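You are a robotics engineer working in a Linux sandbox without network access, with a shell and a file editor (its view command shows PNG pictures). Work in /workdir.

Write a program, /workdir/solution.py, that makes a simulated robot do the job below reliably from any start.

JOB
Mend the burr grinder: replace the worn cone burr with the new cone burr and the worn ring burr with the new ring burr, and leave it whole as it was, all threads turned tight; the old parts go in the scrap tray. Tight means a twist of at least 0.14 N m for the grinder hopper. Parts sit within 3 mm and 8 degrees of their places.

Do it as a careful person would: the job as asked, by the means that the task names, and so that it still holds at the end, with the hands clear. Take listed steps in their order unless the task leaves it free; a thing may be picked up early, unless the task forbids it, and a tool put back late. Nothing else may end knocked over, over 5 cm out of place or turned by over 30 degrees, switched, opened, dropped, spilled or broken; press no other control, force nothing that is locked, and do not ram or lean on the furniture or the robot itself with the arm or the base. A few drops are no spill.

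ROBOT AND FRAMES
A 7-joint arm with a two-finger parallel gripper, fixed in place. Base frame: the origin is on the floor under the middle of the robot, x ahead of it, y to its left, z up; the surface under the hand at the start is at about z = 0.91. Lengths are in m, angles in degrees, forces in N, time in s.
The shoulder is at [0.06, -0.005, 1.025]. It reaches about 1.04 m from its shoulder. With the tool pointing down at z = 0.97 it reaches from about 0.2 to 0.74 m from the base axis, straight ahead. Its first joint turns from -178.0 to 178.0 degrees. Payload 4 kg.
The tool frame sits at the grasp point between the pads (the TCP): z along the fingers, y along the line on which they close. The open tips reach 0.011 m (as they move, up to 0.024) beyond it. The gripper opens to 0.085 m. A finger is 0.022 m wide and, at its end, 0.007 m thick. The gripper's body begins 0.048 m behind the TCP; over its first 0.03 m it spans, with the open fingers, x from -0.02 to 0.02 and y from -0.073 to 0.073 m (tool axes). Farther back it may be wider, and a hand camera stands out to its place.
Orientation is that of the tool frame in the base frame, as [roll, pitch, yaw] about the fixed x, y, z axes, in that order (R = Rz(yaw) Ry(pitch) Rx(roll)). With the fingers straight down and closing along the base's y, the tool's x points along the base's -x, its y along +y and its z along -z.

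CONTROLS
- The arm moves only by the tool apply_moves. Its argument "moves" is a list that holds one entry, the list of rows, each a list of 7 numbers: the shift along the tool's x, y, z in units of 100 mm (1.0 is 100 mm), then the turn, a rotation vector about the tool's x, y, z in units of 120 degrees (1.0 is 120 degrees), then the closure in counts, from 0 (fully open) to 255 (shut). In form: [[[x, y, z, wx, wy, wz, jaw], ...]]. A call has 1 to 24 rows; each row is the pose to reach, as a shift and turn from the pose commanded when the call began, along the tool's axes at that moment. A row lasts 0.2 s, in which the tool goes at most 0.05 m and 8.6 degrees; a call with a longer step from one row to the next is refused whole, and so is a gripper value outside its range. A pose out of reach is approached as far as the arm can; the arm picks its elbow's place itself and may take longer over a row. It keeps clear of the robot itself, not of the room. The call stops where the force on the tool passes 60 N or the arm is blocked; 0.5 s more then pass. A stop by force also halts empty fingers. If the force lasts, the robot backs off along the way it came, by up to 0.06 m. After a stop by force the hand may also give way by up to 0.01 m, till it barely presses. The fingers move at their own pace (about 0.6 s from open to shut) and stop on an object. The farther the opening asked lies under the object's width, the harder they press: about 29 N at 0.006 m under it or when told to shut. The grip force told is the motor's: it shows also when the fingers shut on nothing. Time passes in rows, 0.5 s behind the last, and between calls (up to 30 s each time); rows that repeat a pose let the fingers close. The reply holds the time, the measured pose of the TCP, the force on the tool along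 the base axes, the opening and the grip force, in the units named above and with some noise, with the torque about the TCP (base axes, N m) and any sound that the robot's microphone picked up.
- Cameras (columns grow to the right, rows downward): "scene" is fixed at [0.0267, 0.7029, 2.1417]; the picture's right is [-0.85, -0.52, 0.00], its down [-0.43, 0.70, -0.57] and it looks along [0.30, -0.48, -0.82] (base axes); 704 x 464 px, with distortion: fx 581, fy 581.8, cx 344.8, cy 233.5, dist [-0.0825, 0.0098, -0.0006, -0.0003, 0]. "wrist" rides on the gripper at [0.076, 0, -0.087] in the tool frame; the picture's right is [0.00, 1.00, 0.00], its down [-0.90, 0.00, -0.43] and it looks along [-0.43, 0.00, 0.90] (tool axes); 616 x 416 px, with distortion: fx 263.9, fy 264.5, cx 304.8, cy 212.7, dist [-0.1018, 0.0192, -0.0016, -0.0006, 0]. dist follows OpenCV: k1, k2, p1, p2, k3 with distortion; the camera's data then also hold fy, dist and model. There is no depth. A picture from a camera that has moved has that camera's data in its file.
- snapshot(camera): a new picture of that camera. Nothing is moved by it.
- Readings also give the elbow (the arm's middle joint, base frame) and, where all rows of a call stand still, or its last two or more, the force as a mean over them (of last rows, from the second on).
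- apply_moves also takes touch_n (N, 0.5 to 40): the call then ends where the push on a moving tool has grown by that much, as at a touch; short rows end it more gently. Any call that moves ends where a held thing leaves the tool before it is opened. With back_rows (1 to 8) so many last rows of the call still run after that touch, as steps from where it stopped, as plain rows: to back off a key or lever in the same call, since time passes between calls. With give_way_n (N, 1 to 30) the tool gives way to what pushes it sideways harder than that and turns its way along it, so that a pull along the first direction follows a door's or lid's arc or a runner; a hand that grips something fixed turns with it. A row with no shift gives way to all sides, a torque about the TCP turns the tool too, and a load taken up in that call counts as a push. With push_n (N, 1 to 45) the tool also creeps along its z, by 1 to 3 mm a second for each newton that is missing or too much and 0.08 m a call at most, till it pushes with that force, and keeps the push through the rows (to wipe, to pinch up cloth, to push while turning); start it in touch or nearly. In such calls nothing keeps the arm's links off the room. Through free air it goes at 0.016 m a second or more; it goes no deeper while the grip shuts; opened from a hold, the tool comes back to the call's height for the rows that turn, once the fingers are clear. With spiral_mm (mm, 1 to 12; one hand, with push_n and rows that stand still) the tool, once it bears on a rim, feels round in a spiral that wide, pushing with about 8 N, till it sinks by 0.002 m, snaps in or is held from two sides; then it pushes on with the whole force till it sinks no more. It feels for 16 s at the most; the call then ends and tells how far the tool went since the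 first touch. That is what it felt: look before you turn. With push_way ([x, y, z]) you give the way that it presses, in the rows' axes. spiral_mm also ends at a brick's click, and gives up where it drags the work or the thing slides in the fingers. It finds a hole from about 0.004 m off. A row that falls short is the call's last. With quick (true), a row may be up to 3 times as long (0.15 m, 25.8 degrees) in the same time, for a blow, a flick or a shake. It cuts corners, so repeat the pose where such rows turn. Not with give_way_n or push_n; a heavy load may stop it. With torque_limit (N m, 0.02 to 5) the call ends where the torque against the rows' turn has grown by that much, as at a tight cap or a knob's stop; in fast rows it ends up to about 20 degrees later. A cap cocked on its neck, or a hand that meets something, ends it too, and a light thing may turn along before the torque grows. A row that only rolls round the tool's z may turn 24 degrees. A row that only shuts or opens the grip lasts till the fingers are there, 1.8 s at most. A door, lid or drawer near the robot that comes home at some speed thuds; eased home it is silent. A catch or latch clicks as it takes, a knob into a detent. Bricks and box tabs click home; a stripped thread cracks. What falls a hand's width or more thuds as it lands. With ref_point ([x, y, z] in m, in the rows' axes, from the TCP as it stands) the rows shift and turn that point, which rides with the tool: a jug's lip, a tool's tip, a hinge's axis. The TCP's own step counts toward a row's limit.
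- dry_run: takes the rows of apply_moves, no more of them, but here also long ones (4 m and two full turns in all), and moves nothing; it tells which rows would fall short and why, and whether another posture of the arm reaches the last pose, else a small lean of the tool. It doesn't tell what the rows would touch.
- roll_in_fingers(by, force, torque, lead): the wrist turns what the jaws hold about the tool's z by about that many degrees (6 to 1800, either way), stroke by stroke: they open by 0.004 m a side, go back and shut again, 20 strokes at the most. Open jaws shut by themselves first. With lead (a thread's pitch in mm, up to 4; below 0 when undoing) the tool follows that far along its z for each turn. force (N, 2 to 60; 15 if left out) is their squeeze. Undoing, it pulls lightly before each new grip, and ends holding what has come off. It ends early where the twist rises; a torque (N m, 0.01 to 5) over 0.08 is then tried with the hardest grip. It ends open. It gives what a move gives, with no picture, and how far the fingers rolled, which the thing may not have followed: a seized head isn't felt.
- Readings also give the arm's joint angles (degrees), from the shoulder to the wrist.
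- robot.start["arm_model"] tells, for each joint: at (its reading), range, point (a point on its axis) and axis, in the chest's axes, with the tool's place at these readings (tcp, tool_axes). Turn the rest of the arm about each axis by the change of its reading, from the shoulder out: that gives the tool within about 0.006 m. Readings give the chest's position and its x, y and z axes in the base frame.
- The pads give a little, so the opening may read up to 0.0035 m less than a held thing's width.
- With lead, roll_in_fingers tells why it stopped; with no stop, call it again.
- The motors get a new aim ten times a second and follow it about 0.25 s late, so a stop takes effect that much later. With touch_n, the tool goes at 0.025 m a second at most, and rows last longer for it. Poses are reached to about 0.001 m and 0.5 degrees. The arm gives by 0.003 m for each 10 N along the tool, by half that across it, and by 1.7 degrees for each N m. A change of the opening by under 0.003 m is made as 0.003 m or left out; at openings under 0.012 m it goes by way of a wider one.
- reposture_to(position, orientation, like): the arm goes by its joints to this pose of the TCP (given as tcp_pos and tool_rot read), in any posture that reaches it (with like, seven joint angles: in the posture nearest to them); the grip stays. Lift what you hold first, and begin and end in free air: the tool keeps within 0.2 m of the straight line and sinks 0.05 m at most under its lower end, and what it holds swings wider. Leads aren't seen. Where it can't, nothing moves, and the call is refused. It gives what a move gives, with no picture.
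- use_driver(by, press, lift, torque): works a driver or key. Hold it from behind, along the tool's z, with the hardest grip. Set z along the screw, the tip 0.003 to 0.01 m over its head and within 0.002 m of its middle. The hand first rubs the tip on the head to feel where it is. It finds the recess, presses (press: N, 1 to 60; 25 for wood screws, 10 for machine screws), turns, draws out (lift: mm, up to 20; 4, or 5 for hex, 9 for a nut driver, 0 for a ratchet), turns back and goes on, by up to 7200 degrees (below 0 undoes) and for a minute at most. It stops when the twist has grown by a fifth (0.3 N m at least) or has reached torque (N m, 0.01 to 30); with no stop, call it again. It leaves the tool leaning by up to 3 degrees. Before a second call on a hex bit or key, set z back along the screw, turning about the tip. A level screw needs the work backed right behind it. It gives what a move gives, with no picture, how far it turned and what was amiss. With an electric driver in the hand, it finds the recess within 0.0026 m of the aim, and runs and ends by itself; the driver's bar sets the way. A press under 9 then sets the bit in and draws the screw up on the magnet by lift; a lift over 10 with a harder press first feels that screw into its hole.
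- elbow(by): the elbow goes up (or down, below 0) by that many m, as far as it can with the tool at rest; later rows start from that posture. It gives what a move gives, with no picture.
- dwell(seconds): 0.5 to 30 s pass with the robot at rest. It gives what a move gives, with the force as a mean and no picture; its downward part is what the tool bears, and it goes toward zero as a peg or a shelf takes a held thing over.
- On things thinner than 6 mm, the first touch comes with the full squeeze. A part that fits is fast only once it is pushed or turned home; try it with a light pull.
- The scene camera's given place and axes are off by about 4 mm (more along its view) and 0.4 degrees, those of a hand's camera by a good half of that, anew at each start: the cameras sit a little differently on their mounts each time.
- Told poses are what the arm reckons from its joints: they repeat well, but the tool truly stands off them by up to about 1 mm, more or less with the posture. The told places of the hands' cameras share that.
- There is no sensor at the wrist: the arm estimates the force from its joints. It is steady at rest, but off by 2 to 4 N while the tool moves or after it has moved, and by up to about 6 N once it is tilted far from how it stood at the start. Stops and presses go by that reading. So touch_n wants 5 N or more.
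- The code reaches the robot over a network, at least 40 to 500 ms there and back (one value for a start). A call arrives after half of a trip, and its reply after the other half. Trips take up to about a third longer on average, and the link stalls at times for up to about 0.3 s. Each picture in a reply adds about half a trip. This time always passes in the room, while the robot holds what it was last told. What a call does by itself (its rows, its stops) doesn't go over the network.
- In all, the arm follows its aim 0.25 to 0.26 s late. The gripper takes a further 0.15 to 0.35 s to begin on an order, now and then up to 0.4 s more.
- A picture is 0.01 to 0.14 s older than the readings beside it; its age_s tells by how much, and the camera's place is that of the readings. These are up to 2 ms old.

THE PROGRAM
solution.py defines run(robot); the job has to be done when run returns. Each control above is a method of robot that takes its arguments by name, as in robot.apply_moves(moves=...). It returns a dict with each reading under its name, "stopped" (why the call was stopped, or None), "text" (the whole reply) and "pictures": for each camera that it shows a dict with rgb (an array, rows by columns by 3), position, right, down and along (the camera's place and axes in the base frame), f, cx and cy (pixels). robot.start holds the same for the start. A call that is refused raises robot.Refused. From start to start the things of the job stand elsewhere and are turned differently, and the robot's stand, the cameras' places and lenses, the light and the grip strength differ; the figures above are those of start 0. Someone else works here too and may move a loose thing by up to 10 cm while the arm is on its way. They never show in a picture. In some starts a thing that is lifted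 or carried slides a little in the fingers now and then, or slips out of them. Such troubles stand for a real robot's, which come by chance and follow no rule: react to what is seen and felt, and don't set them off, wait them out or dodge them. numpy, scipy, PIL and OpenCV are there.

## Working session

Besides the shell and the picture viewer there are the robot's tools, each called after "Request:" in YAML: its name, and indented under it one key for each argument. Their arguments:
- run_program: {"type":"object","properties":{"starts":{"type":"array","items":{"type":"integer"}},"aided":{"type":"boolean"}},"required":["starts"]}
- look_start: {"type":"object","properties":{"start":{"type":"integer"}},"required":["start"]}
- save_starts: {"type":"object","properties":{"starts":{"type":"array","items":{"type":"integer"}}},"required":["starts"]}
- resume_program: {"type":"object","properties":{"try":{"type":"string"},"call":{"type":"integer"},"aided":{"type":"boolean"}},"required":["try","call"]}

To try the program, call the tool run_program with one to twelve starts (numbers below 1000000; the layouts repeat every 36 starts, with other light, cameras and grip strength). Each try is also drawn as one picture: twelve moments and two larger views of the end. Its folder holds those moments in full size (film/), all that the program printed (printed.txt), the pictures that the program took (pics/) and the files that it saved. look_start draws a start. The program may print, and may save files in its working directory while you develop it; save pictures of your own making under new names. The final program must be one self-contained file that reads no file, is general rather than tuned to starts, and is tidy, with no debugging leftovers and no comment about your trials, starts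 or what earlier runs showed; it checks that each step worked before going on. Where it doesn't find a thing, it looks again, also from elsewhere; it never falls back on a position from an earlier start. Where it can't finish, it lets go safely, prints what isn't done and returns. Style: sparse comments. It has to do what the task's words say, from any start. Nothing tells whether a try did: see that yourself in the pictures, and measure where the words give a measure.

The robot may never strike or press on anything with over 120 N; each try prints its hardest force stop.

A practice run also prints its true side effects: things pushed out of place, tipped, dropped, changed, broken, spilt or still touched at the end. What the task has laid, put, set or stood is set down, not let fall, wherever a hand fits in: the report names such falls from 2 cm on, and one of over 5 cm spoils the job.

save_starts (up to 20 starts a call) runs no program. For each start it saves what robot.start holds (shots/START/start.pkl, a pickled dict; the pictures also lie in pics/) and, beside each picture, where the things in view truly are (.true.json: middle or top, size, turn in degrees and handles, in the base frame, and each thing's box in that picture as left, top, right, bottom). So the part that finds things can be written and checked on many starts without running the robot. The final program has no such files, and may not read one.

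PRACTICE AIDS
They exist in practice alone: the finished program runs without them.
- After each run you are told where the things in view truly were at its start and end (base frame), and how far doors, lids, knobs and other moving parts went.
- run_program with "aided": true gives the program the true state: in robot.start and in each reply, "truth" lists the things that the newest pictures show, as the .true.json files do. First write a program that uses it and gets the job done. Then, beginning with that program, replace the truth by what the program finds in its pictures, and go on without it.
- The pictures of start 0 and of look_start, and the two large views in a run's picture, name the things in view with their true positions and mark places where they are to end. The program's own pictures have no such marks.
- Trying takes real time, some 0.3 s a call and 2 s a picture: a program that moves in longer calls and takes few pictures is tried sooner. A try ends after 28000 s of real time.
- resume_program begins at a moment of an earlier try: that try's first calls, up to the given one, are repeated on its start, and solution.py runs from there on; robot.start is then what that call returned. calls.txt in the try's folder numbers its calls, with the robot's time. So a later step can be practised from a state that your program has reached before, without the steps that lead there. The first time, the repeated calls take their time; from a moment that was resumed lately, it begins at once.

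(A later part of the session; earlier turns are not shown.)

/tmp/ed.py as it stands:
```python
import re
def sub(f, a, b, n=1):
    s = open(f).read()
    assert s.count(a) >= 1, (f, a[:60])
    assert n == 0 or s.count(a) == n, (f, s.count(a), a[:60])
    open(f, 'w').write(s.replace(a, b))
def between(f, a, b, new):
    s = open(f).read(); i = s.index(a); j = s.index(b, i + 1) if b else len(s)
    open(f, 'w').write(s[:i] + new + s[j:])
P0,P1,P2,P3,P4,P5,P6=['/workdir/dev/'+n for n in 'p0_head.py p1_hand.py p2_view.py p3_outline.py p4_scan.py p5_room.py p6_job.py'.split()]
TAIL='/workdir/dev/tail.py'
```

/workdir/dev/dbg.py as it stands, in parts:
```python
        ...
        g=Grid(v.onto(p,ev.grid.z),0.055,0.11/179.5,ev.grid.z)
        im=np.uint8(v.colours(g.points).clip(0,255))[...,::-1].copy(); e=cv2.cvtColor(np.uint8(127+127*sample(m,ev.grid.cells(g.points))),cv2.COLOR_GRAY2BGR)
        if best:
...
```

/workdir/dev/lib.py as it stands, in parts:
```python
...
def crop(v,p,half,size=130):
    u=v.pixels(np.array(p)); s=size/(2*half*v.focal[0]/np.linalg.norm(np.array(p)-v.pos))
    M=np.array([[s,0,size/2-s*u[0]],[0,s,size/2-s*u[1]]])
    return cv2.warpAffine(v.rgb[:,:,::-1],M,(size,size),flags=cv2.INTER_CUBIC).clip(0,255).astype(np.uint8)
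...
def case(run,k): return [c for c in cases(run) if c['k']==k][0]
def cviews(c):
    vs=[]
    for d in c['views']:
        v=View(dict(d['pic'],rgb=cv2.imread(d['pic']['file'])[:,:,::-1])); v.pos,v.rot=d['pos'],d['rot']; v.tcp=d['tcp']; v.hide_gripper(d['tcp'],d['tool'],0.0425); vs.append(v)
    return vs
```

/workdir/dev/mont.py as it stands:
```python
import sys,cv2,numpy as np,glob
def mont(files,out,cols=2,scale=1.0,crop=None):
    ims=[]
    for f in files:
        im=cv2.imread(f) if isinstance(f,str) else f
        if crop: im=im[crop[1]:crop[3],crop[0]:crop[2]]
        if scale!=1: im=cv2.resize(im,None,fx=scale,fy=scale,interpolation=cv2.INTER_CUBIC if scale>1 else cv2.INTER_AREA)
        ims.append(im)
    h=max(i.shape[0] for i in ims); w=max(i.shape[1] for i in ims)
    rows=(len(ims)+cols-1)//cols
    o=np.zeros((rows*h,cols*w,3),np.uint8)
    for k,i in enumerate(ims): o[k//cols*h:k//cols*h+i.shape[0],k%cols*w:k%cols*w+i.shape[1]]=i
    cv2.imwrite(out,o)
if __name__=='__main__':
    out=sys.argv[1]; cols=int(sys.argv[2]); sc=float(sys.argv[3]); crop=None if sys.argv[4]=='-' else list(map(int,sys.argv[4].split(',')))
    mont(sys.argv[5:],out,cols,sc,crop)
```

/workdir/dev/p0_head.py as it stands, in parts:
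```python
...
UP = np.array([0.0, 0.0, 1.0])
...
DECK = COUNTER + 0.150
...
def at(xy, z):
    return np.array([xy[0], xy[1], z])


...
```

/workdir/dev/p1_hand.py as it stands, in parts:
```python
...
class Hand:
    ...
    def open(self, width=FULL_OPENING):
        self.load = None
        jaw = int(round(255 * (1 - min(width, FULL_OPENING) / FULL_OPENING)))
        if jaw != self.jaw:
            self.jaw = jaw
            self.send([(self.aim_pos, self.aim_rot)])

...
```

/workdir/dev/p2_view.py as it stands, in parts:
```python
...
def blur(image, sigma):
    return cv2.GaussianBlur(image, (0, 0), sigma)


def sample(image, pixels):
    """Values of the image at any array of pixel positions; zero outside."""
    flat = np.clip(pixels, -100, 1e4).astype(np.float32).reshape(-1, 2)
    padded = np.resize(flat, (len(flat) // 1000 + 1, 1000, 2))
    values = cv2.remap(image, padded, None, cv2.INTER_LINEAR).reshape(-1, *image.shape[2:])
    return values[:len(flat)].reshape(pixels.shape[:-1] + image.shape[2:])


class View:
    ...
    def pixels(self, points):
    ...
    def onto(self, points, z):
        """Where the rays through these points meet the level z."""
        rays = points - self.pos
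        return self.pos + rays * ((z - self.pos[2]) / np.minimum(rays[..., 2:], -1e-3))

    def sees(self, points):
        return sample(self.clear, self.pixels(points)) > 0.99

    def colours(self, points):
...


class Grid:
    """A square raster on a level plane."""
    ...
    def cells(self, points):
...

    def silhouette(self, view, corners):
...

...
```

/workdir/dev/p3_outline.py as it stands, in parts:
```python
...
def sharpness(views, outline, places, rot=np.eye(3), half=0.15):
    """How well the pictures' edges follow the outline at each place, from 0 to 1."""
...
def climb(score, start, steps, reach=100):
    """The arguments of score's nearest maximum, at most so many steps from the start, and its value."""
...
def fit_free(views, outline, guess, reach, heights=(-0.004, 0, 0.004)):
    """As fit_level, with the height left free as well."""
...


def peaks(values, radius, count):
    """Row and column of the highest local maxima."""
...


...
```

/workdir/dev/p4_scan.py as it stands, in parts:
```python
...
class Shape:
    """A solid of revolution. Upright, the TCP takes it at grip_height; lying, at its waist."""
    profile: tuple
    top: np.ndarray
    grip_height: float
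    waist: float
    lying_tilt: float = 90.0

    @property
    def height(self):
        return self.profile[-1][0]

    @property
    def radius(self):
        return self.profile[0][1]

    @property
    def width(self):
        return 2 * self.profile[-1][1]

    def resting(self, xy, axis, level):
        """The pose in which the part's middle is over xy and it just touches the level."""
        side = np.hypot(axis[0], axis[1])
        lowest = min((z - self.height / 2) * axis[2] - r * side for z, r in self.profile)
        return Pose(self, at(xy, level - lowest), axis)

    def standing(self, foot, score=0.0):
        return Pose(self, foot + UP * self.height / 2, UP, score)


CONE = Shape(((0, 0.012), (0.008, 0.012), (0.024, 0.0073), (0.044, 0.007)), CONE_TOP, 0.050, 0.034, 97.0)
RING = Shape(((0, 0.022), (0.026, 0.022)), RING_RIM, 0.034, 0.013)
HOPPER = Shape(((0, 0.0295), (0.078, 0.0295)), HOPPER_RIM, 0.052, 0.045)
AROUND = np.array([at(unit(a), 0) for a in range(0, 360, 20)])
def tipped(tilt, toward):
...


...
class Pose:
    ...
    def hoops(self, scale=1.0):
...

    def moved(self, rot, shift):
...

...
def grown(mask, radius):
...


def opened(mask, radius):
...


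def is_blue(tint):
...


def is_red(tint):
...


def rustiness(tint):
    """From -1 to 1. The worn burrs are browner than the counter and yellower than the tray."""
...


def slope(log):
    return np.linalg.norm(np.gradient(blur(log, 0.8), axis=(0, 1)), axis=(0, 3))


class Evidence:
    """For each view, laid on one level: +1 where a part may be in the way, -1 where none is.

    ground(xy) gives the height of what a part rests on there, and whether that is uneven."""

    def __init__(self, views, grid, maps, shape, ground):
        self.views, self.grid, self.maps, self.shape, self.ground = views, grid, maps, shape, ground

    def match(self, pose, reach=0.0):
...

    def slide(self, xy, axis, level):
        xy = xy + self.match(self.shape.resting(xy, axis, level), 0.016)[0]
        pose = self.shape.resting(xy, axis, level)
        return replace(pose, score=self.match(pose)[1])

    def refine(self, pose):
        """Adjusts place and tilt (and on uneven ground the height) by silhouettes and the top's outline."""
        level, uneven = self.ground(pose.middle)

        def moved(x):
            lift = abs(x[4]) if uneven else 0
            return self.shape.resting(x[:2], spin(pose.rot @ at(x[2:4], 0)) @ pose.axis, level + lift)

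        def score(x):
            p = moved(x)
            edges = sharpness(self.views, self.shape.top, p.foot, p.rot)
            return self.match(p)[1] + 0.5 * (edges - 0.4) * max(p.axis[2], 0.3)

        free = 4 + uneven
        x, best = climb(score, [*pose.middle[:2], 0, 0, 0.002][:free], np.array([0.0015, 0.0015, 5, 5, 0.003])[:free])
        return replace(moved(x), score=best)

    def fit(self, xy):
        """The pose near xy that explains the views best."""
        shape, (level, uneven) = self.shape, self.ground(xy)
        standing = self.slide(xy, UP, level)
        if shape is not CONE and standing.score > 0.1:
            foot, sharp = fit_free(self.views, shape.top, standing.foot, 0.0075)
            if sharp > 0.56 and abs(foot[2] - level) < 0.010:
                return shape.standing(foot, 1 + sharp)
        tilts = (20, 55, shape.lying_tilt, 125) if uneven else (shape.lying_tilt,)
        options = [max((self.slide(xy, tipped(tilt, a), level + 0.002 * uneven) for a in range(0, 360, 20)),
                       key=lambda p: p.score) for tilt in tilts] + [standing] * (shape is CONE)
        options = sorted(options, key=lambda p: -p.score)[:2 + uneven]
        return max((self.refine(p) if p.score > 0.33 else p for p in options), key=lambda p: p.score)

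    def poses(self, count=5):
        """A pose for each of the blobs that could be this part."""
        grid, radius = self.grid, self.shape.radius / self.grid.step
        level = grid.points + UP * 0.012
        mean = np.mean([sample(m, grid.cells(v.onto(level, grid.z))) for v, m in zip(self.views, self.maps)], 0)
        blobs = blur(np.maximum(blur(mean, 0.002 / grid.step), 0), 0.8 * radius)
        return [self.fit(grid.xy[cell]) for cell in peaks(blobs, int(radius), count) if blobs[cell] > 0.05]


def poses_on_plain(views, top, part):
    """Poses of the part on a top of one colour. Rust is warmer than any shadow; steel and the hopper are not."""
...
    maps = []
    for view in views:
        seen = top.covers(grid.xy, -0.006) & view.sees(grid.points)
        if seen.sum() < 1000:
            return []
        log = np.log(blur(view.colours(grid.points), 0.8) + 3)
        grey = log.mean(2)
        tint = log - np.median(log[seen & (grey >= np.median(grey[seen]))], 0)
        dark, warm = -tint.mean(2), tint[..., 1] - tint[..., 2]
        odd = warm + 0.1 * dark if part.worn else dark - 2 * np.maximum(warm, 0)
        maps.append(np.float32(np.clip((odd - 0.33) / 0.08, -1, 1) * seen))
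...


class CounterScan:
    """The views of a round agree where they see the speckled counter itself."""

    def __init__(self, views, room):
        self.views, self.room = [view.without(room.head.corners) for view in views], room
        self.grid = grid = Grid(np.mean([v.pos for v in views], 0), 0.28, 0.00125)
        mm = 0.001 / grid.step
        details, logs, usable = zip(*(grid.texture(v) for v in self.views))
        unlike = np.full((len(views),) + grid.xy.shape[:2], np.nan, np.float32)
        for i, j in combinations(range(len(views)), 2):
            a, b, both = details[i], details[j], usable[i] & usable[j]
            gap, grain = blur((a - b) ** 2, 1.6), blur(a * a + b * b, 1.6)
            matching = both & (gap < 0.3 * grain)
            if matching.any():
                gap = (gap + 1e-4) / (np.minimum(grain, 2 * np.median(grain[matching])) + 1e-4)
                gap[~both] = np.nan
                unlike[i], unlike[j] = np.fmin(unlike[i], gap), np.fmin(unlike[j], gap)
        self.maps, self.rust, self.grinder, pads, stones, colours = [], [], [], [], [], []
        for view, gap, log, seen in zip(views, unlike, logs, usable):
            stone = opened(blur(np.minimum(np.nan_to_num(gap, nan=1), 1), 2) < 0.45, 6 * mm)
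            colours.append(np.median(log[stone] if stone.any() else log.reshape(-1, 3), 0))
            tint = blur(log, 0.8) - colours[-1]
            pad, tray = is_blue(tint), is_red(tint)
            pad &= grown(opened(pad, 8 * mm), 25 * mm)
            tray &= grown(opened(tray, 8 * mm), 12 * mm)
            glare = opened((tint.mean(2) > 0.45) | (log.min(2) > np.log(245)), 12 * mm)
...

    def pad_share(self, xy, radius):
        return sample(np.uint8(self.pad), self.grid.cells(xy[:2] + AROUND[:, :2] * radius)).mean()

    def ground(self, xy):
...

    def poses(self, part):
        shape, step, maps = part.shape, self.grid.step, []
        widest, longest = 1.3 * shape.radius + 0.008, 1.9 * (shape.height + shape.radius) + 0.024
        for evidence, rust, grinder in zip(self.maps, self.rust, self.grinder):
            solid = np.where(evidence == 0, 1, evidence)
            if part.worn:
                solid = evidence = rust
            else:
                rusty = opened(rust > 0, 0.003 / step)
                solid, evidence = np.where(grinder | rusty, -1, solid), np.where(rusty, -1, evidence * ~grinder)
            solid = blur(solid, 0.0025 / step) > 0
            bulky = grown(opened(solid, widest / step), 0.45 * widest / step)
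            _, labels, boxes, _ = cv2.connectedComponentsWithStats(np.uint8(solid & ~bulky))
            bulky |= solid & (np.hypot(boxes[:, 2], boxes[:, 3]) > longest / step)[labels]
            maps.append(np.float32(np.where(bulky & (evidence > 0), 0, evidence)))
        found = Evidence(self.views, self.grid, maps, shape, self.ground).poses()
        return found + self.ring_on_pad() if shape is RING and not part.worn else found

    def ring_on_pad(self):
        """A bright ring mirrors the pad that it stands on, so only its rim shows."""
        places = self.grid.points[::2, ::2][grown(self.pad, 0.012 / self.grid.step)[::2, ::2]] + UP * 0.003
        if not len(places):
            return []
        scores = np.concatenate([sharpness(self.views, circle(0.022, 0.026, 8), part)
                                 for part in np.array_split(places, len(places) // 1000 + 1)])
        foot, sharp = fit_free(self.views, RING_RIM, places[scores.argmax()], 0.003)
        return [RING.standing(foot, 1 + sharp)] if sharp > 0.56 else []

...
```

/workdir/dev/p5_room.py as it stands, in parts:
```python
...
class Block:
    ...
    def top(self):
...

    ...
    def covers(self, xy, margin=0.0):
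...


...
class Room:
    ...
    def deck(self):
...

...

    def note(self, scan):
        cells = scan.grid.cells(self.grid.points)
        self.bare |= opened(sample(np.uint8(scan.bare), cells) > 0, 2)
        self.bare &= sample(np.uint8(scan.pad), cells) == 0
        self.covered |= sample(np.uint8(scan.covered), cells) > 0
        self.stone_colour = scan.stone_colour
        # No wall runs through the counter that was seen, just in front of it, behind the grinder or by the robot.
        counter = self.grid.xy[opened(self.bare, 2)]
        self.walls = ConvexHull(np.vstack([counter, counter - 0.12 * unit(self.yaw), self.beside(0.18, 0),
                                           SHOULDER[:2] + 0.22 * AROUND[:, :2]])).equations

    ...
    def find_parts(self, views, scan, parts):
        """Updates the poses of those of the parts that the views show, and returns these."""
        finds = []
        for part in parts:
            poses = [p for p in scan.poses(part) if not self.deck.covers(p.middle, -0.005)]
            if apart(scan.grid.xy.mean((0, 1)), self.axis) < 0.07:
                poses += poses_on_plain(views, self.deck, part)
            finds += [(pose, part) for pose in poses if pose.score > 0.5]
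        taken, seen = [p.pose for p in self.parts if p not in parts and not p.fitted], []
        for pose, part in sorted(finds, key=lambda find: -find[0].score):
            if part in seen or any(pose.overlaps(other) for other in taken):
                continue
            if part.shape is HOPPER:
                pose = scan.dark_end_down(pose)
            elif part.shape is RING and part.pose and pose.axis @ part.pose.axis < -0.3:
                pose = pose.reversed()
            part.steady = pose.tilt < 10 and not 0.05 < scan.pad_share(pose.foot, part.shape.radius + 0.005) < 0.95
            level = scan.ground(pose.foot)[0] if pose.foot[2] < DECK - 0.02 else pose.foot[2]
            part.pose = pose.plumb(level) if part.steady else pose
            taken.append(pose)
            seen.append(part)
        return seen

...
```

View /workdir/v/a.png

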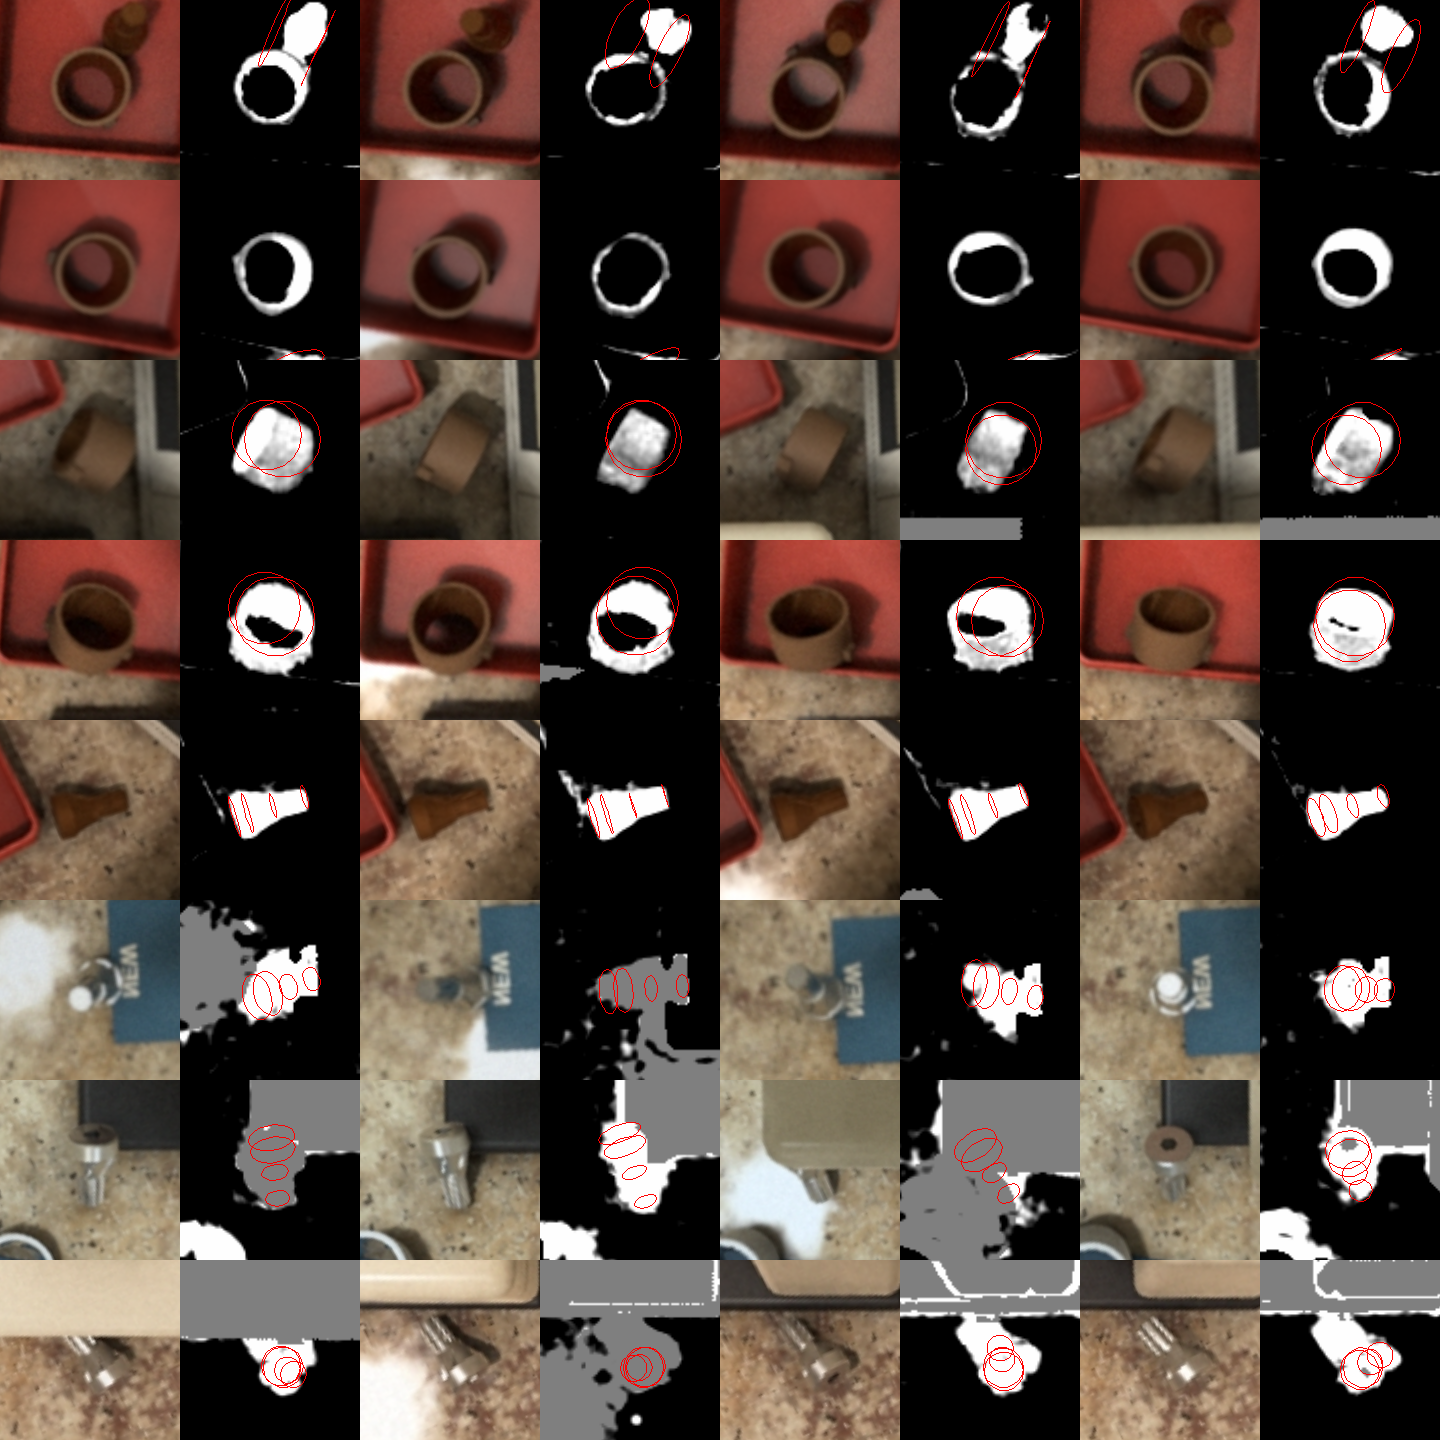

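```bash
cd /workdir && cat > /tmp/e.py <<'E'
exec(open('/tmp/ed.py').read())
between(P4,'        standing = self.slide(xy, UP, level)','class CounterScan','''        standing = self.slide(xy, UP, level)
        tilts = (20, 55, shape.lying_tilt, 125) if uneven else (shape.lying_tilt,)
        options = [max((self.slide(xy, tipped(tilt, a), level + 0.002 * uneven) for a in range(0, 360, 20)),
                       key=lambda p: p.score) for tilt in tilts] + [standing] * (shape is CONE)
        options.sort(key=lambda p: -p.score)
        if shape is not CONE and standing.score > 0.1 and options[0].score < max(0.6, standing.score + 0.12):
            foot, sharp = fit_free(self.views, shape.top, standing.foot, 0.0075)
            if sharp > 0.56 and abs(foot[2] - level) < 0.010:
                return shape.standing(foot, 1 + sharp)
        return max((self.refine(p) if p.score > 0.33 else p for p in options[:2 + uneven]), key=lambda p: p.score)

    def poses(self, count=5):
        """A pose for each of the blobs that could be this part."""
        grid, radius = self.grid, self.shape.radius / self.grid.step
        level = grid.points + UP * 0.012
        mean = np.mean([sample(np.maximum(m, 0), grid.cells(v.onto(level, grid.z)))
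                        for v, m in zip(self.views, self.maps)], 0)
        blobs = blur(blur(mean, 0.002 / grid.step) ** 2, 0.8 * radius)
        return [self.fit(grid.xy[cell]) for cell in peaks(blobs, int(radius), count) if blobs[cell] > 0.06]


def poses_on_plain(views, top, part):
    """Poses of the part on a top of one colour. Rust is warmer than any shadow; steel and the hopper are not."""
    grid = Grid(top.middle, 0.11, 0.001, top.top)
    maps = []
    for view in views:
        seen = top.covers(grid.xy, -0.006) & view.sees(grid.points)
        if seen.sum() < 1000:
            return []
        log = np.log(blur(view.colours(grid.points), 0.8) + 3)
        grey = log.mean(2)
        tint = log - np.median(log[seen & (grey >= np.median(grey[seen]))], 0)
        dark, warm = -tint.mean(2), tint[..., 1] - tint[..., 2]
        odd = warm + 0.1 * dark if part.worn else dark - 2 * np.maximum(warm, 0)
        maps.append(np.float32(np.clip((odd - 0.33) / 0.08, -1, 1) * seen))
    return Evidence(views, grid, maps, part.shape, lambda xy: (grid.z, True)).poses(3)


''')
between(P4,'        self.maps, self.rust, self.grinder','    def pad_share','''        stones = [opened(blur(np.minimum(np.nan_to_num(gap, nan=1), 1), 2) < 0.45, 6 * mm) for gap in unlike]
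        self.maps, self.rust, self.backdrops, pads, colours = [], [], [], [], []
        self.bare, matched = np.zeros_like(stones[0]), grown(np.any(stones, 0), 10 * mm)
        for view, gap, log, seen, stone in zip(views, unlike, logs, usable, stones):
            colours.append(np.median(log[stone] if stone.any() else log.reshape(-1, 3), 0))
            tint = blur(log, 0.8) - colours[-1]
            pad, tray, light = is_blue(tint), is_red(tint), tint.mean(2)
            pad &= grown(opened(pad, 8 * mm), 25 * mm)
            pad |= ~opened(~pad, 6 * mm) & (light > -0.3)
            tray &= grown(opened(tray, 8 * mm), 12 * mm)
            glare = grown(opened((light > 0.45) | (log.min(2) > np.log(245)), 12 * mm), 12 * mm) & (blur(light, 1.5) > 0.1)
            evidence = np.nan_to_num(np.clip((gap - 0.45) / 0.2, -1, 1))
            evidence[(evidence > 0) & glare] = 0
            evidence[grown(pad, 1.3 * mm) | tray] = -1
            body, head = (grid.silhouette(view, np.vstack([b.corners for b in blocks]))
                          for blocks in ((room.head, room.plate), (room.head,)))
            plain = grown(opened(slope(log) < 0.05, 4 * mm), 2.5 * mm) | (light < -0.7)
            plain = ~opened(~plain & grown(body, 12 * mm), 3.5 * mm)
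            self.backdrops.append((grown(body, 5 * mm) & plain | head | glare & matched) & (evidence >= 0))
            self.rust.append(np.where(stone, -1, rustiness(tint)) * seen)
            self.maps.append(evidence)
            pads.append(pad)
            self.bare |= stone & ~grown(pad | tray, 3 * mm)
        self.pad = opened(np.any(pads, 0), 5 * mm)
        self.covered = (np.mean(self.maps, 0) > 0.4) & ~self.bare
        self.stone_colour = np.median(colours, 0)

''')
sub(P4,'for evidence, rust, grinder in zip(self.maps, self.rust, self.grinder)','for evidence, rust, backdrop in zip(self.maps, self.rust, self.backdrops)')
sub(P4,'np.where(grinder | rusty, -1, solid), np.where(rusty, -1, evidence * ~grinder)','np.where(backdrop | rusty, -1, solid), np.where(rusty, -1, evidence * ~backdrop)')
E
python /tmp/e.py; export OMP_NUM_THREADS=1 OPENBLAS_NUM_THREADS=1; time python dev/ev.py hard;  python dev/dbg.py 024_30:134:wr 024_29:86:wr 024_30:81:wr 022_19:99:nc 022_20:175:nc 024_31:248:nc 024_30:259:nc 022_16:94:nc
```

```text
0 60 {'ok': 32, 'poor': 5, 'miss': 7}
60 120 {'ok': 22, 'poor': 1, 'miss': 8, 'false': 2}
120 200 {}
200 9999 {}
66 cases; time 2.2
poor 022_19:30 new cone d108 z1170 G[-198, 143] T13 -> err [8, -3, 1] tilt 30>171 sc 0.67
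poor 022_19:99 new cone d33 z1106 G[-198, 143] T13 -> err [9, -3, -3] tilt 134>-27 sc 0.67
miss 022_20:150 new cone d84 z1170 G[-85, 76] T126
miss 022_20:158 new cone d113 z1170 G[-85, 76] T126
miss 022_20:192 worn ring d43 z1170 G[-99, -144] T0
poor 022_20:266 new cone d12 z1170 G[-85, 76] T126 -> err [2, 1, 7] tilt 19>-109 sc 0.59
miss 024_25:199 new cone d41 z1170 G[-50, 51] T0
miss 024_25:215 new cone d71 z1170 G[-50, 51] T0
miss 024_27:121 worn ring d77 z1170 G[-47, -148] T0
poor 024_30:81 worn ring d20 z1105 G[-72, -116] T40 -> err [3, -7, -10] tilt 0>0 sc 1.60
miss 024_30:116 worn ring d61 z1104 G[-64, -131] T0
miss 024_30:125 worn ring d64 z1170 G[-64, -131] T0
miss 024_30:134 worn ring d41 z1105 G[-64, -131] T0
miss 024_30:227 new cone d79 z1170 G[-12, 79] T98
miss 024_31:206 new cone d86 z1170 G[8, 87] T98
poor 024_31:248 new cone d11 z1170 G[8, 87] T98 -> err [10, 7, 12] tilt 0>0 sc 0.59
poor 024_31:303 new cone d16 z1170 G[4, 87] T98 -> err [11, 4, 12] tilt 0>0 sc 0.58
false 024_31:339 new cone d86 z1170 G[4, 87] T98 -> err [118, -94, 1] tilt 100>95 sc 0.50
miss 024_33:131 worn ring d16 z1105 G[3, -144] T0
miss 024_33:140 worn ring d29 z1170 G[3, -144] T0
miss 024_35:114 worn ring d37 z1105 G[-51, -198] T0
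false 024_35:123 worn ring d85 z1170 G[-51, -198] T0 -> err [80, -14, -4] tilt 0>0 sc 1.57
miss 024_35:123 worn cone d21 z1170 G[24, -137] T98
024_30:134:wr T 0 -122.0 [14, -26, 10] t87>24 0.39
024_29:86:wr T 90 -62.0 [1, 1, 1] t87>26 0.69
024_30:81:wr T 40 -162.0 [3, -7, -14] t0>0 1.60
022_19:99:nc T 13 -60.0 [9, -3, -3] t134>-27 0.67 | [117, 72, -11] t107>33 0.57 | [97, 97, -11] t106>37 0.57 | [271, -84, -12] t97>0 0.27 | [270, 34, -14] t97>0 0.18
022_20:175:nc T 126 89.0 [-45, 41, -7] t97>-176 0.59 | [2, 0, 1] t129>70 0.54 | [-96, -231, -6] t96>-119 0.35
024_31:248:nc T 98 -35.0 [59, 217, 0] t98>24 0.56 | [9, 10, 13] t7>-67 0.59 | [117, -60, 0] t97>-100 0.20 | [-99, -46, 1] t100>-105 0.46
024_30:259:nc T 98 -172.0 [1, 3, 4] t109>-166 0.73 | [-175, 143, 1] t93>83 0.40 | [136, 68, 12] t0>0 0.31 | [-114, 22, 1] t92>82 0.71 | [189, 265, 0] t98>-171 0.39
022_16:94:nc T 14 -105.0 [-2, -1, 2] t6>149 0.72 | [104, 65, 0] t18>161 0.60 | [238, -20, -15] t97>0 0.25
real	1m5.766s
user	2m8.131s
sys	0m2.055s
```

View /workdir/v/a.png

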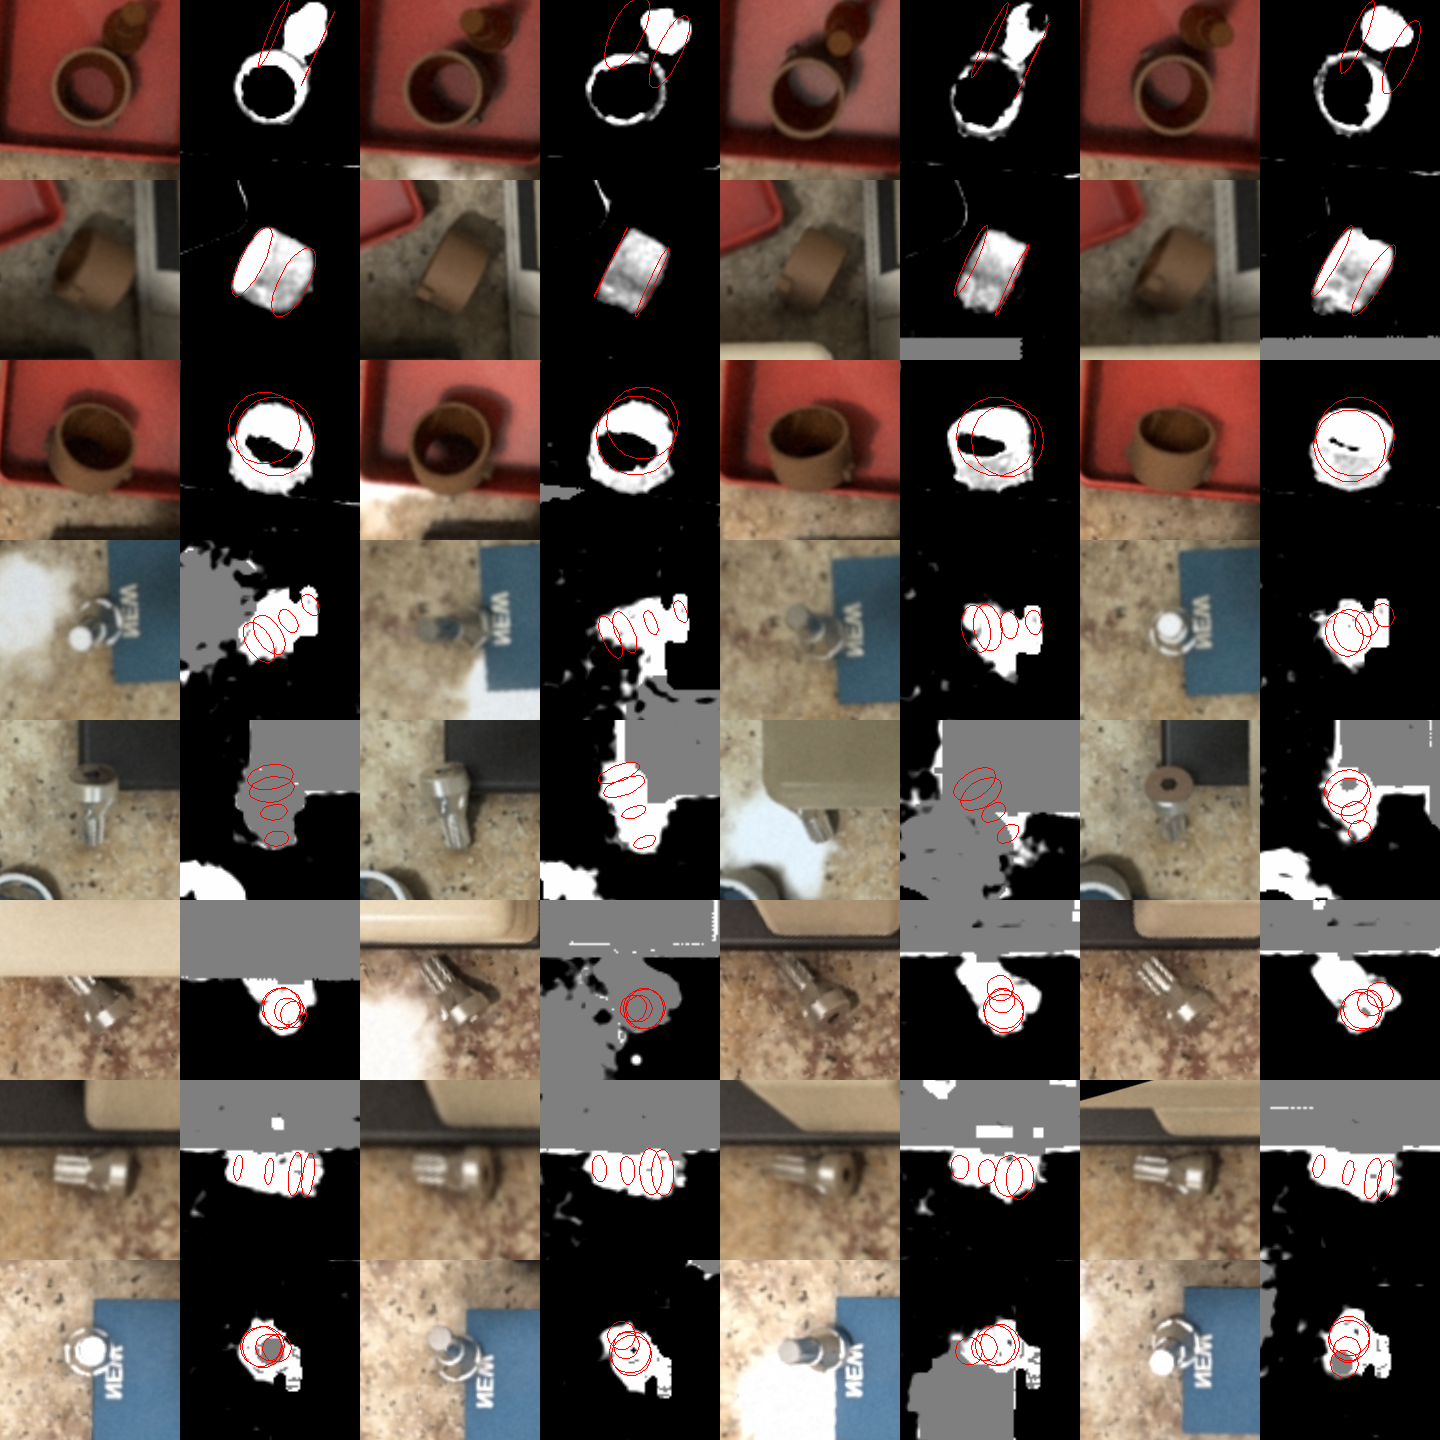

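```bash
cd /workdir && cat > /tmp/e.py <<'E'
exec(open('/tmp/ed.py').read())
between(P4,'def slope(log):','    def slide(self','''def edges(image):
    """Squared gradients as complex numbers, so that a rise and a fall along the same line count alike."""
    down, right = np.gradient(blur(image, 0.8), axis=(0, 1))
    return np.atleast_3d((right + 1j * down) ** 2).sum(2)


def layers(area, lines):
    return np.float32(np.dstack([area, lines.real, lines.imag]))


class Evidence:
    """For each view, laid on one level: +1 where a part may be in the way, -1 where none is, and the edges.

    ground(xy) gives the height of what a part rests on there, and whether that is uneven."""

    def __init__(self, views, grid, maps, shape, ground):
        self.views, self.grid, self.shape, self.ground = views, grid, shape, ground
        self.maps = []
        for view, area in zip(views, maps):
            lines = edges(sample(view.log, view.pixels(grid.points))) * view.sees(grid.points)
            self.maps.append(layers(area, lines / (np.abs(lines) + 0.01)))

    def template(self, pose, view):
        """What the view's layers are like round a part in that pose, and the cell at which that begins."""
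        rim, cells = 0.009 / self.grid.step, self.grid.cells(view.onto(pose.hoops(), self.grid.z))
        corner = np.floor(cells.min((0, 1)) - rim)
        size = np.minimum(np.ceil(cells.max((0, 1)) + rim - corner), 300).astype(int)

        def filled(*outlines):
            image = np.zeros(size[::-1], np.uint8)
            for outline in outlines:
                cv2.fillConvexPoly(image, cv2.convexHull(np.int32((outline - corner) * 16)), 255, cv2.LINE_AA, 4)
            return np.float32(image) / 255

        inside = filled(*map(np.vstack, zip(cells, cells[1:])))
        away = cv2.distanceTransform(np.uint8(inside < 0.5), cv2.DIST_L2, 3)
        shell = (away > rim * 0.35) & (away <= rim)
        lines = edges(inside) + edges(filled(cells[-1 if pose.axis @ (view.pos - pose.middle) > 0 else 0]))
        if pose.shape is RING:
            inside *= 1 - np.minimum(*map(filled, 0.87 * cells + 0.13 * cells.mean(1, keepdims=True)))
        area = (inside / max(inside.sum(), 1) - shell / max(shell.sum(), 1)) / 2
        return layers(area, WL * lines / max(np.abs(lines).sum(), 1)), corner

    def match(self, pose, reach=0.0):
        """The shift of the pose, within reach, at which its silhouettes fit best, and how well."""
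        slack, total, count = int(reach / self.grid.step), 0.0, 0.0
        for view, evidence in zip(self.views, self.maps):
            template, corner = self.template(pose, view)
            size = np.add(template.shape[1::-1], 2 * slack)
            window = cv2.warpAffine(evidence, np.c_[np.eye(2), slack - corner], tuple(size))
            total = total + (cv2.matchTemplate(window, template, cv2.TM_CCORR) if slack else np.vdot(window, template))
            count += view.sees(pose.middle)
        _, best, _, cell = cv2.minMaxLoc(np.atleast_2d(total / max(count, 2.0)))
        return (np.array(cell) - slack) * self.grid.step * 0.9, best

''')
sub(P4,'class Evidence:','WL = 0.8\nclass Evidence:')
sub(P4,'''            edges = sharpness(self.views, self.shape.top, p.foot, p.rot)
            return self.match(p)[1] + 0.5 * (edges - 0.4) * max(p.axis[2], 0.3)
''','''            top = sharpness(self.views, self.shape.top, p.foot, p.rot) if pose.tilt < 30 else 0
            return self.match(p)[1] + 0.5 * top
''')
sub(P4,'''        x, best = climb(score, [*pose.middle[:2], 0, 0, 0.002][:free], np.array([0.0015, 0.0015, 5, 5, 0.003])[:free])
        return replace(moved(x), score=best)''','''        x, _ = climb(score, [*pose.middle[:2], 0, 0, 0.002][:free], np.array([0.0015, 0.0015, 5, 5, 0.003])[:free])
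        return replace(moved(x), score=self.match(moved(x))[1])''')
sub(P4,'sample(np.maximum(m, 0), grid','sample(np.maximum(m[..., 0], 0), grid')
sub(P4,'slope(log) < 0.05','np.abs(edges(log)) < 0.0025')
sub(P4,'''            _, labels, boxes, _ = cv2.connectedComponentsWithStats(np.uint8(solid & ~bulky))
            bulky |= solid & (np.hypot(boxes[:, 2], boxes[:, 3]) > longest / step)[labels]
''','''            _, labels, boxes, _ = cv2.connectedComponentsWithStats(np.uint8(opened(solid, 0.004 / step) & ~bulky))
            bulky |= (labels > 0) & (np.hypot(boxes[:, 2], boxes[:, 3]) > longest / step)[labels]
''')
sub(P4,'''        blobs = blur(blur(mean, 0.002 / grid.step) ** 2, 0.8 * radius)
''','''        blobs = blur(np.minimum(2.5 * blur(mean, 0.002 / grid.step) ** 2, 1), 0.8 * radius)
''')
sub(P4,'> 0.06]','> 0.1]')
sub('/workdir/dev/dbg.py','sample(m,ev','sample(m[...,0].copy(),ev')
E
python /tmp/e.py; export OMP_NUM_THREADS=1 OPENBLAS_NUM_THREADS=1; time python dev/ev.py hard;  python dev/dbg.py 024_30:134:wr 024_33:131:wr 024_30:81:wr 022_19:99:nc 022_20:175:nc 024_31:248:nc 024_30:259:nc 022_16:94:nc
```

```text
0 60 {'ok': 39, 'miss': 3, 'false': 1, 'poor': 1}
60 120 {'ok': 25, 'poor': 1, 'false': 4, 'miss': 3}
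120 200 {}
200 9999 {}
66 cases; time 3.2
poor 022_19:30 new cone d108 z1170 G[-198, 143] T13 -> err [8, -1, 1] tilt 30>-179 sc 0.76
false 022_20:158 new cone d113 z1170 G[-85, 76] T126 -> err [100, -71, 142] tilt 98>96 sc 0.52
miss 022_20:192 worn ring d43 z1170 G[-99, -144] T0
false 024_25:199 new cone d41 z1170 G[-50, 51] T0 -> err [62, -49, -12] tilt 98>100 sc 0.58
false 024_25:215 new cone d71 z1170 G[-50, 51] T0 -> err [4, 20, -162] tilt 97>-170 sc 0.57
miss 024_27:121 worn ring d77 z1170 G[-47, -148] T0
poor 024_30:81 worn ring d20 z1105 G[-72, -116] T40 -> err [0, -5, -10] tilt 0>0 sc 1.60
miss 024_30:116 worn ring d61 z1104 G[-64, -131] T0
miss 024_30:125 worn ring d64 z1170 G[-64, -131] T0
miss 024_30:134 worn ring d41 z1105 G[-64, -131] T0
false 024_30:227 new cone d79 z1170 G[-12, 79] T98 -> err [19, -206, 13] tilt 61>-91 sc 0.63
false 024_31:206 new cone d86 z1170 G[8, 87] T98 -> err [6, -83, 150] tilt 98>95 sc 0.51
miss 024_33:140 worn ring d29 z1170 G[3, -144] T0
024_30:134:wr T 0 -122.0 [17, -25, 10] t94>-165 0.53
024_33:131:wr T 0 -164.0 [13, 66, 6] t93>-118 0.87 | [0, 0, 0] t0>0 1.76
024_30:81:wr T 40 -162.0 [0, -5, -15] t0>0 1.60
022_19:99:nc T 13 -60.0 [0, 0, -1] t8>170 0.85 | [116, 73, -12] t89>34 0.65 | [287, -96, -12] t97>-60 0.32 | [270, 34, -14] t97>-160 0.20 | [229, 37, -13] t95>161 0.38
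022_20:175:nc T 126 89.0 [2, 0, 1] t125>74 0.92 | [-44, 41, -7] t95>-173 0.73 | [-95, -223, -2] t89>53 0.48 | [12, -131, 5] t94>-29 0.33 | [3, -77, -6] t97>-100 0.24
024_31:248:nc T 98 -35.0 [-1, 0, 1] t95>-133 0.83 | [61, 214, 0] t96>0 0.59 | [-96, -42, 17] t83>-110 0.53 | [122, -60, 0] t97>100 0.25 | [-196, 84, 1] t100>67 0.46
024_30:259:nc T 98 -172.0 [-174, 135, 0] t97>82 0.58 | [3, 2, 1] t101>-169 1.10 | [136, 66, 14] t13>-83 0.39 | [-114, 24, 0] t98>96 0.83 | [185, 263, 0] t98>-173 0.45
022_16:94:nc T 14 -105.0 [-1, 0, -1] t11>173 0.93 | [110, 77, -15] t98>76 0.64 | [37, -154, -12] t99>117 0.34 | [235, -21, -14] t95>-179 0.41
real	1m32.491s
user	2m58.694s
sys	0m4.618s
```

```bash
cd /workdir && cat > /tmp/e.py <<'E'
exec(open('/tmp/ed.py').read())
sub(P4,'WL = 0.8\n','')
sub(P4,'WL * lines','0.8 * lines')
between(P4,'        options.sort(key=lambda p: -p.score)','    def poses(self, count','''        sharp = 0.0
        if shape is not CONE and standing.score > 0.1:
            foot, sharp = fit_free(self.views, shape.top, standing.foot, 0.0075)
            standing = shape.standing(foot, 1 + sharp)
            sharp *= abs(foot[2] - level) < 0.010
        if sharp > 0.67:
            return standing
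        options = sorted(options, key=lambda p: -p.score)[:2 + uneven]
        best = max((self.refine(p) if p.score > 0.42 else p for p in options), key=lambda p: p.score)
        return standing if sharp > 0.56 and best.score < max(0.7, self.match(standing)[1] + 0.1) else best

''')
between(P4,'def poses_on_plain','class CounterScan','''def poses_on_deck(views, room, part):
    """Rust is warmer than any shadow on the pale deck, the hopper is darker, and steel is full of edges."""
    grid, maps = Grid(room.axis, 0.13, 0.001, DECK), []
    for view in views:
        seen = room.deck.covers(grid.xy, -0.006) & view.sees(grid.points)
        if seen.sum() < 1000:
            return []
        log = np.log(view.colours(grid.points) + 3)
        grey = log.mean(2)
        tint = blur(log, 0.8) - np.median(log[seen & (grey >= np.median(grey[seen]))], 0)
        dark, warm = -tint.mean(2), tint[..., 1] - tint[..., 2]
        odd = warm + 0.1 * dark if part.worn else dark - 2 * np.maximum(warm, 0)
        evidence = np.clip((odd - 0.33) / 0.08, -1, 1)
        if not part.worn and part.shape is not HOPPER:
            busy = ~opened(np.abs(edges(log)) < 0.01, 4)
            evidence = np.maximum(evidence, np.where(busy, 1 - 0.7 * grown(grid.silhouette(view, room.seat_hoops), 3), -1))
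        maps.append(evidence * seen)
    return Evidence(views, grid, maps, part.shape, lambda xy: (DECK, True)).poses(3)


''')
between(P4,'        return found + self.ring_on_pad()','        if not len(places)','''        return found + self.ring_on(self.tray if part.worn else self.pad) if shape is RING else found

    def ring_on(self, area):
        """A ring takes on the colour of the pad or tray that it stands on, so only its rim shows."""
        places = self.grid.points[::2, ::2][grown(area, 0.012 / self.grid.step)[::2, ::2]] + UP * 0.003
''')
sub(P4,'self.backdrops, pads, colours = [], [], [], [], []','self.backdrops, pads, trays, colours = [], [], [], [], [], []')
sub(P4,'            pads.append(pad)\n','            pads.append(pad)\n            trays.append(tray)\n')
sub(P4,'        self.pad = opened(np.any(pads, 0), 5 * mm)','        self.pad, self.tray = (opened(np.any(masks, 0), 5 * mm) for masks in (pads, trays))')
sub(P5,'poses_on_plain(views, self.deck, part)','poses_on_deck(views, self, part)')
sub(P5,'if pose.score > 0.5]','if pose.score > 0.62]')
sub(P5,'''    def note(self, scan):''','''    @property
    def seat_hoops(self):
        return np.vstack([at(self.axis, DECK + z) + 0.0255 * AROUND for z in (0, 0.010)])

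    def note(self, scan):''')
E
python /tmp/e.py; export OMP_NUM_THREADS=1 OPENBLAS_NUM_THREADS=1; time python dev/ev.py hard;  python dev/dbg.py 024_25:199:nc 024_25:215:nc 024_30:227:nc 024_30:81:wr
```

```text
0 60 {'ok': 41, 'miss': 1, 'false': 1, 'poor': 1}
60 120 {'ok': 28, 'poor': 1, 'miss': 3, 'false': 1}
120 200 {}
200 9999 {}
66 cases; time 3.1
poor 022_19:30 new cone d108 z1170 G[-198, 143] T13 -> err [8, -1, 1] tilt 30>-179 sc 0.76
miss 022_20:158 new cone d113 z1170 G[-85, 76] T126
miss 024_25:199 new cone d41 z1170 G[-50, 51] T0
miss 024_25:215 new cone d71 z1170 G[-50, 51] T0
false 024_29:94 worn ring d58 z1169 G[57, -109] T90 -> err [-97, 24, -9] tilt 0>0 sc 1.56
poor 024_30:81 worn ring d20 z1105 G[-72, -116] T40 -> err [3, -7, -10] tilt 0>0 sc 1.60
false 024_30:227 new cone d79 z1170 G[-12, 79] T98 -> err [19, -206, 13] tilt 61>-91 sc 0.63
miss 024_31:206 new cone d86 z1170 G[8, 87] T98
024_25:199:nc T 0 102.0 [53, -58, -1] t131>-59 0.57 | [5, -5, 3] t17>145 0.54
024_25:215:nc T 0 102.0 [64, -49, -12] t98>95 0.58 | [4, -6, 3] t18>139 0.52
024_30:227:nc T 98 -172.0 [-132, 39, 1] t100>23 0.61 | [-260, 29, 0] t97>80 0.35 | [156, -324, 0] t97>-20 0.25 | [19, -206, 13] t61>-91 0.63 | [150, -195, 0] t99>99 0.55
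024_30:81:wr T 40 -162.0 [3, 0, 2] t131>92 1.15
real	1m31.900s
user	2m57.017s
sys	0m4.534s
```

View /workdir/v/a.png

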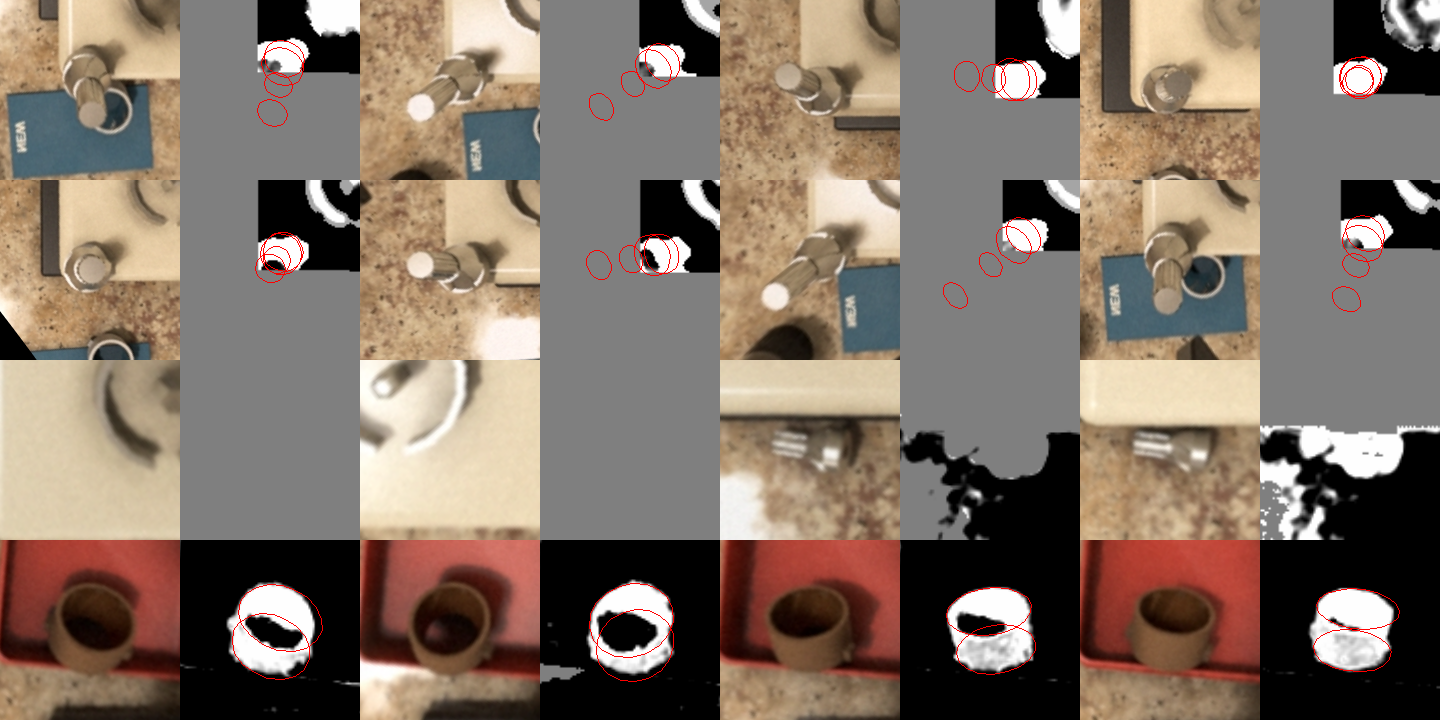

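```bash
cd /workdir && cat > /tmp/a.py <<'E'
exec(open('/workdir/dev/lib.py').read())
ims=[]
for run,k,n in (('024_start31',83,'worn ring burr'),('024_start33',98,'worn ring burr'),('022_start16',181,'new ring burr'),('021_start9',139,'new ring burr')):
    c=case(run,k); t=c['truth'][n]; print(t)
    for v in cviews(c): ims.append(crop(v,t['centre'],0.038,300))
mont(ims,'v/a.png',4,1)
E
python /tmp/a.py
```

```text
{'name': 'worn ring burr', 'centre': [0.5, -0.035, 0.923], 'size': [0.051, 0.044, 0.026], 'yaw': 174.0, 'tilt': 180, 'foot_top_z': [0.91, 0.936]}
{'name': 'worn ring burr', 'centre': [0.602, -0.08, 0.923], 'size': [0.051, 0.044, 0.026], 'yaw': 124.0, 'tilt': 0, 'foot_top_z': [0.91, 0.936]}
{'name': 'new ring burr', 'centre': [0.444, 0.29, 0.926], 'size': [0.051, 0.044, 0.026], 'yaw': 31.0, 'tilt': 8, 'foot_top_z': [0.909, 0.943]}
{'name': 'new ring burr', 'centre': [0.273, -0.164, 0.923], 'size': [0.051, 0.044, 0.026], 'yaw': 165.0, 'tilt': 0, 'foot_top_z': [0.91, 0.936]}
```

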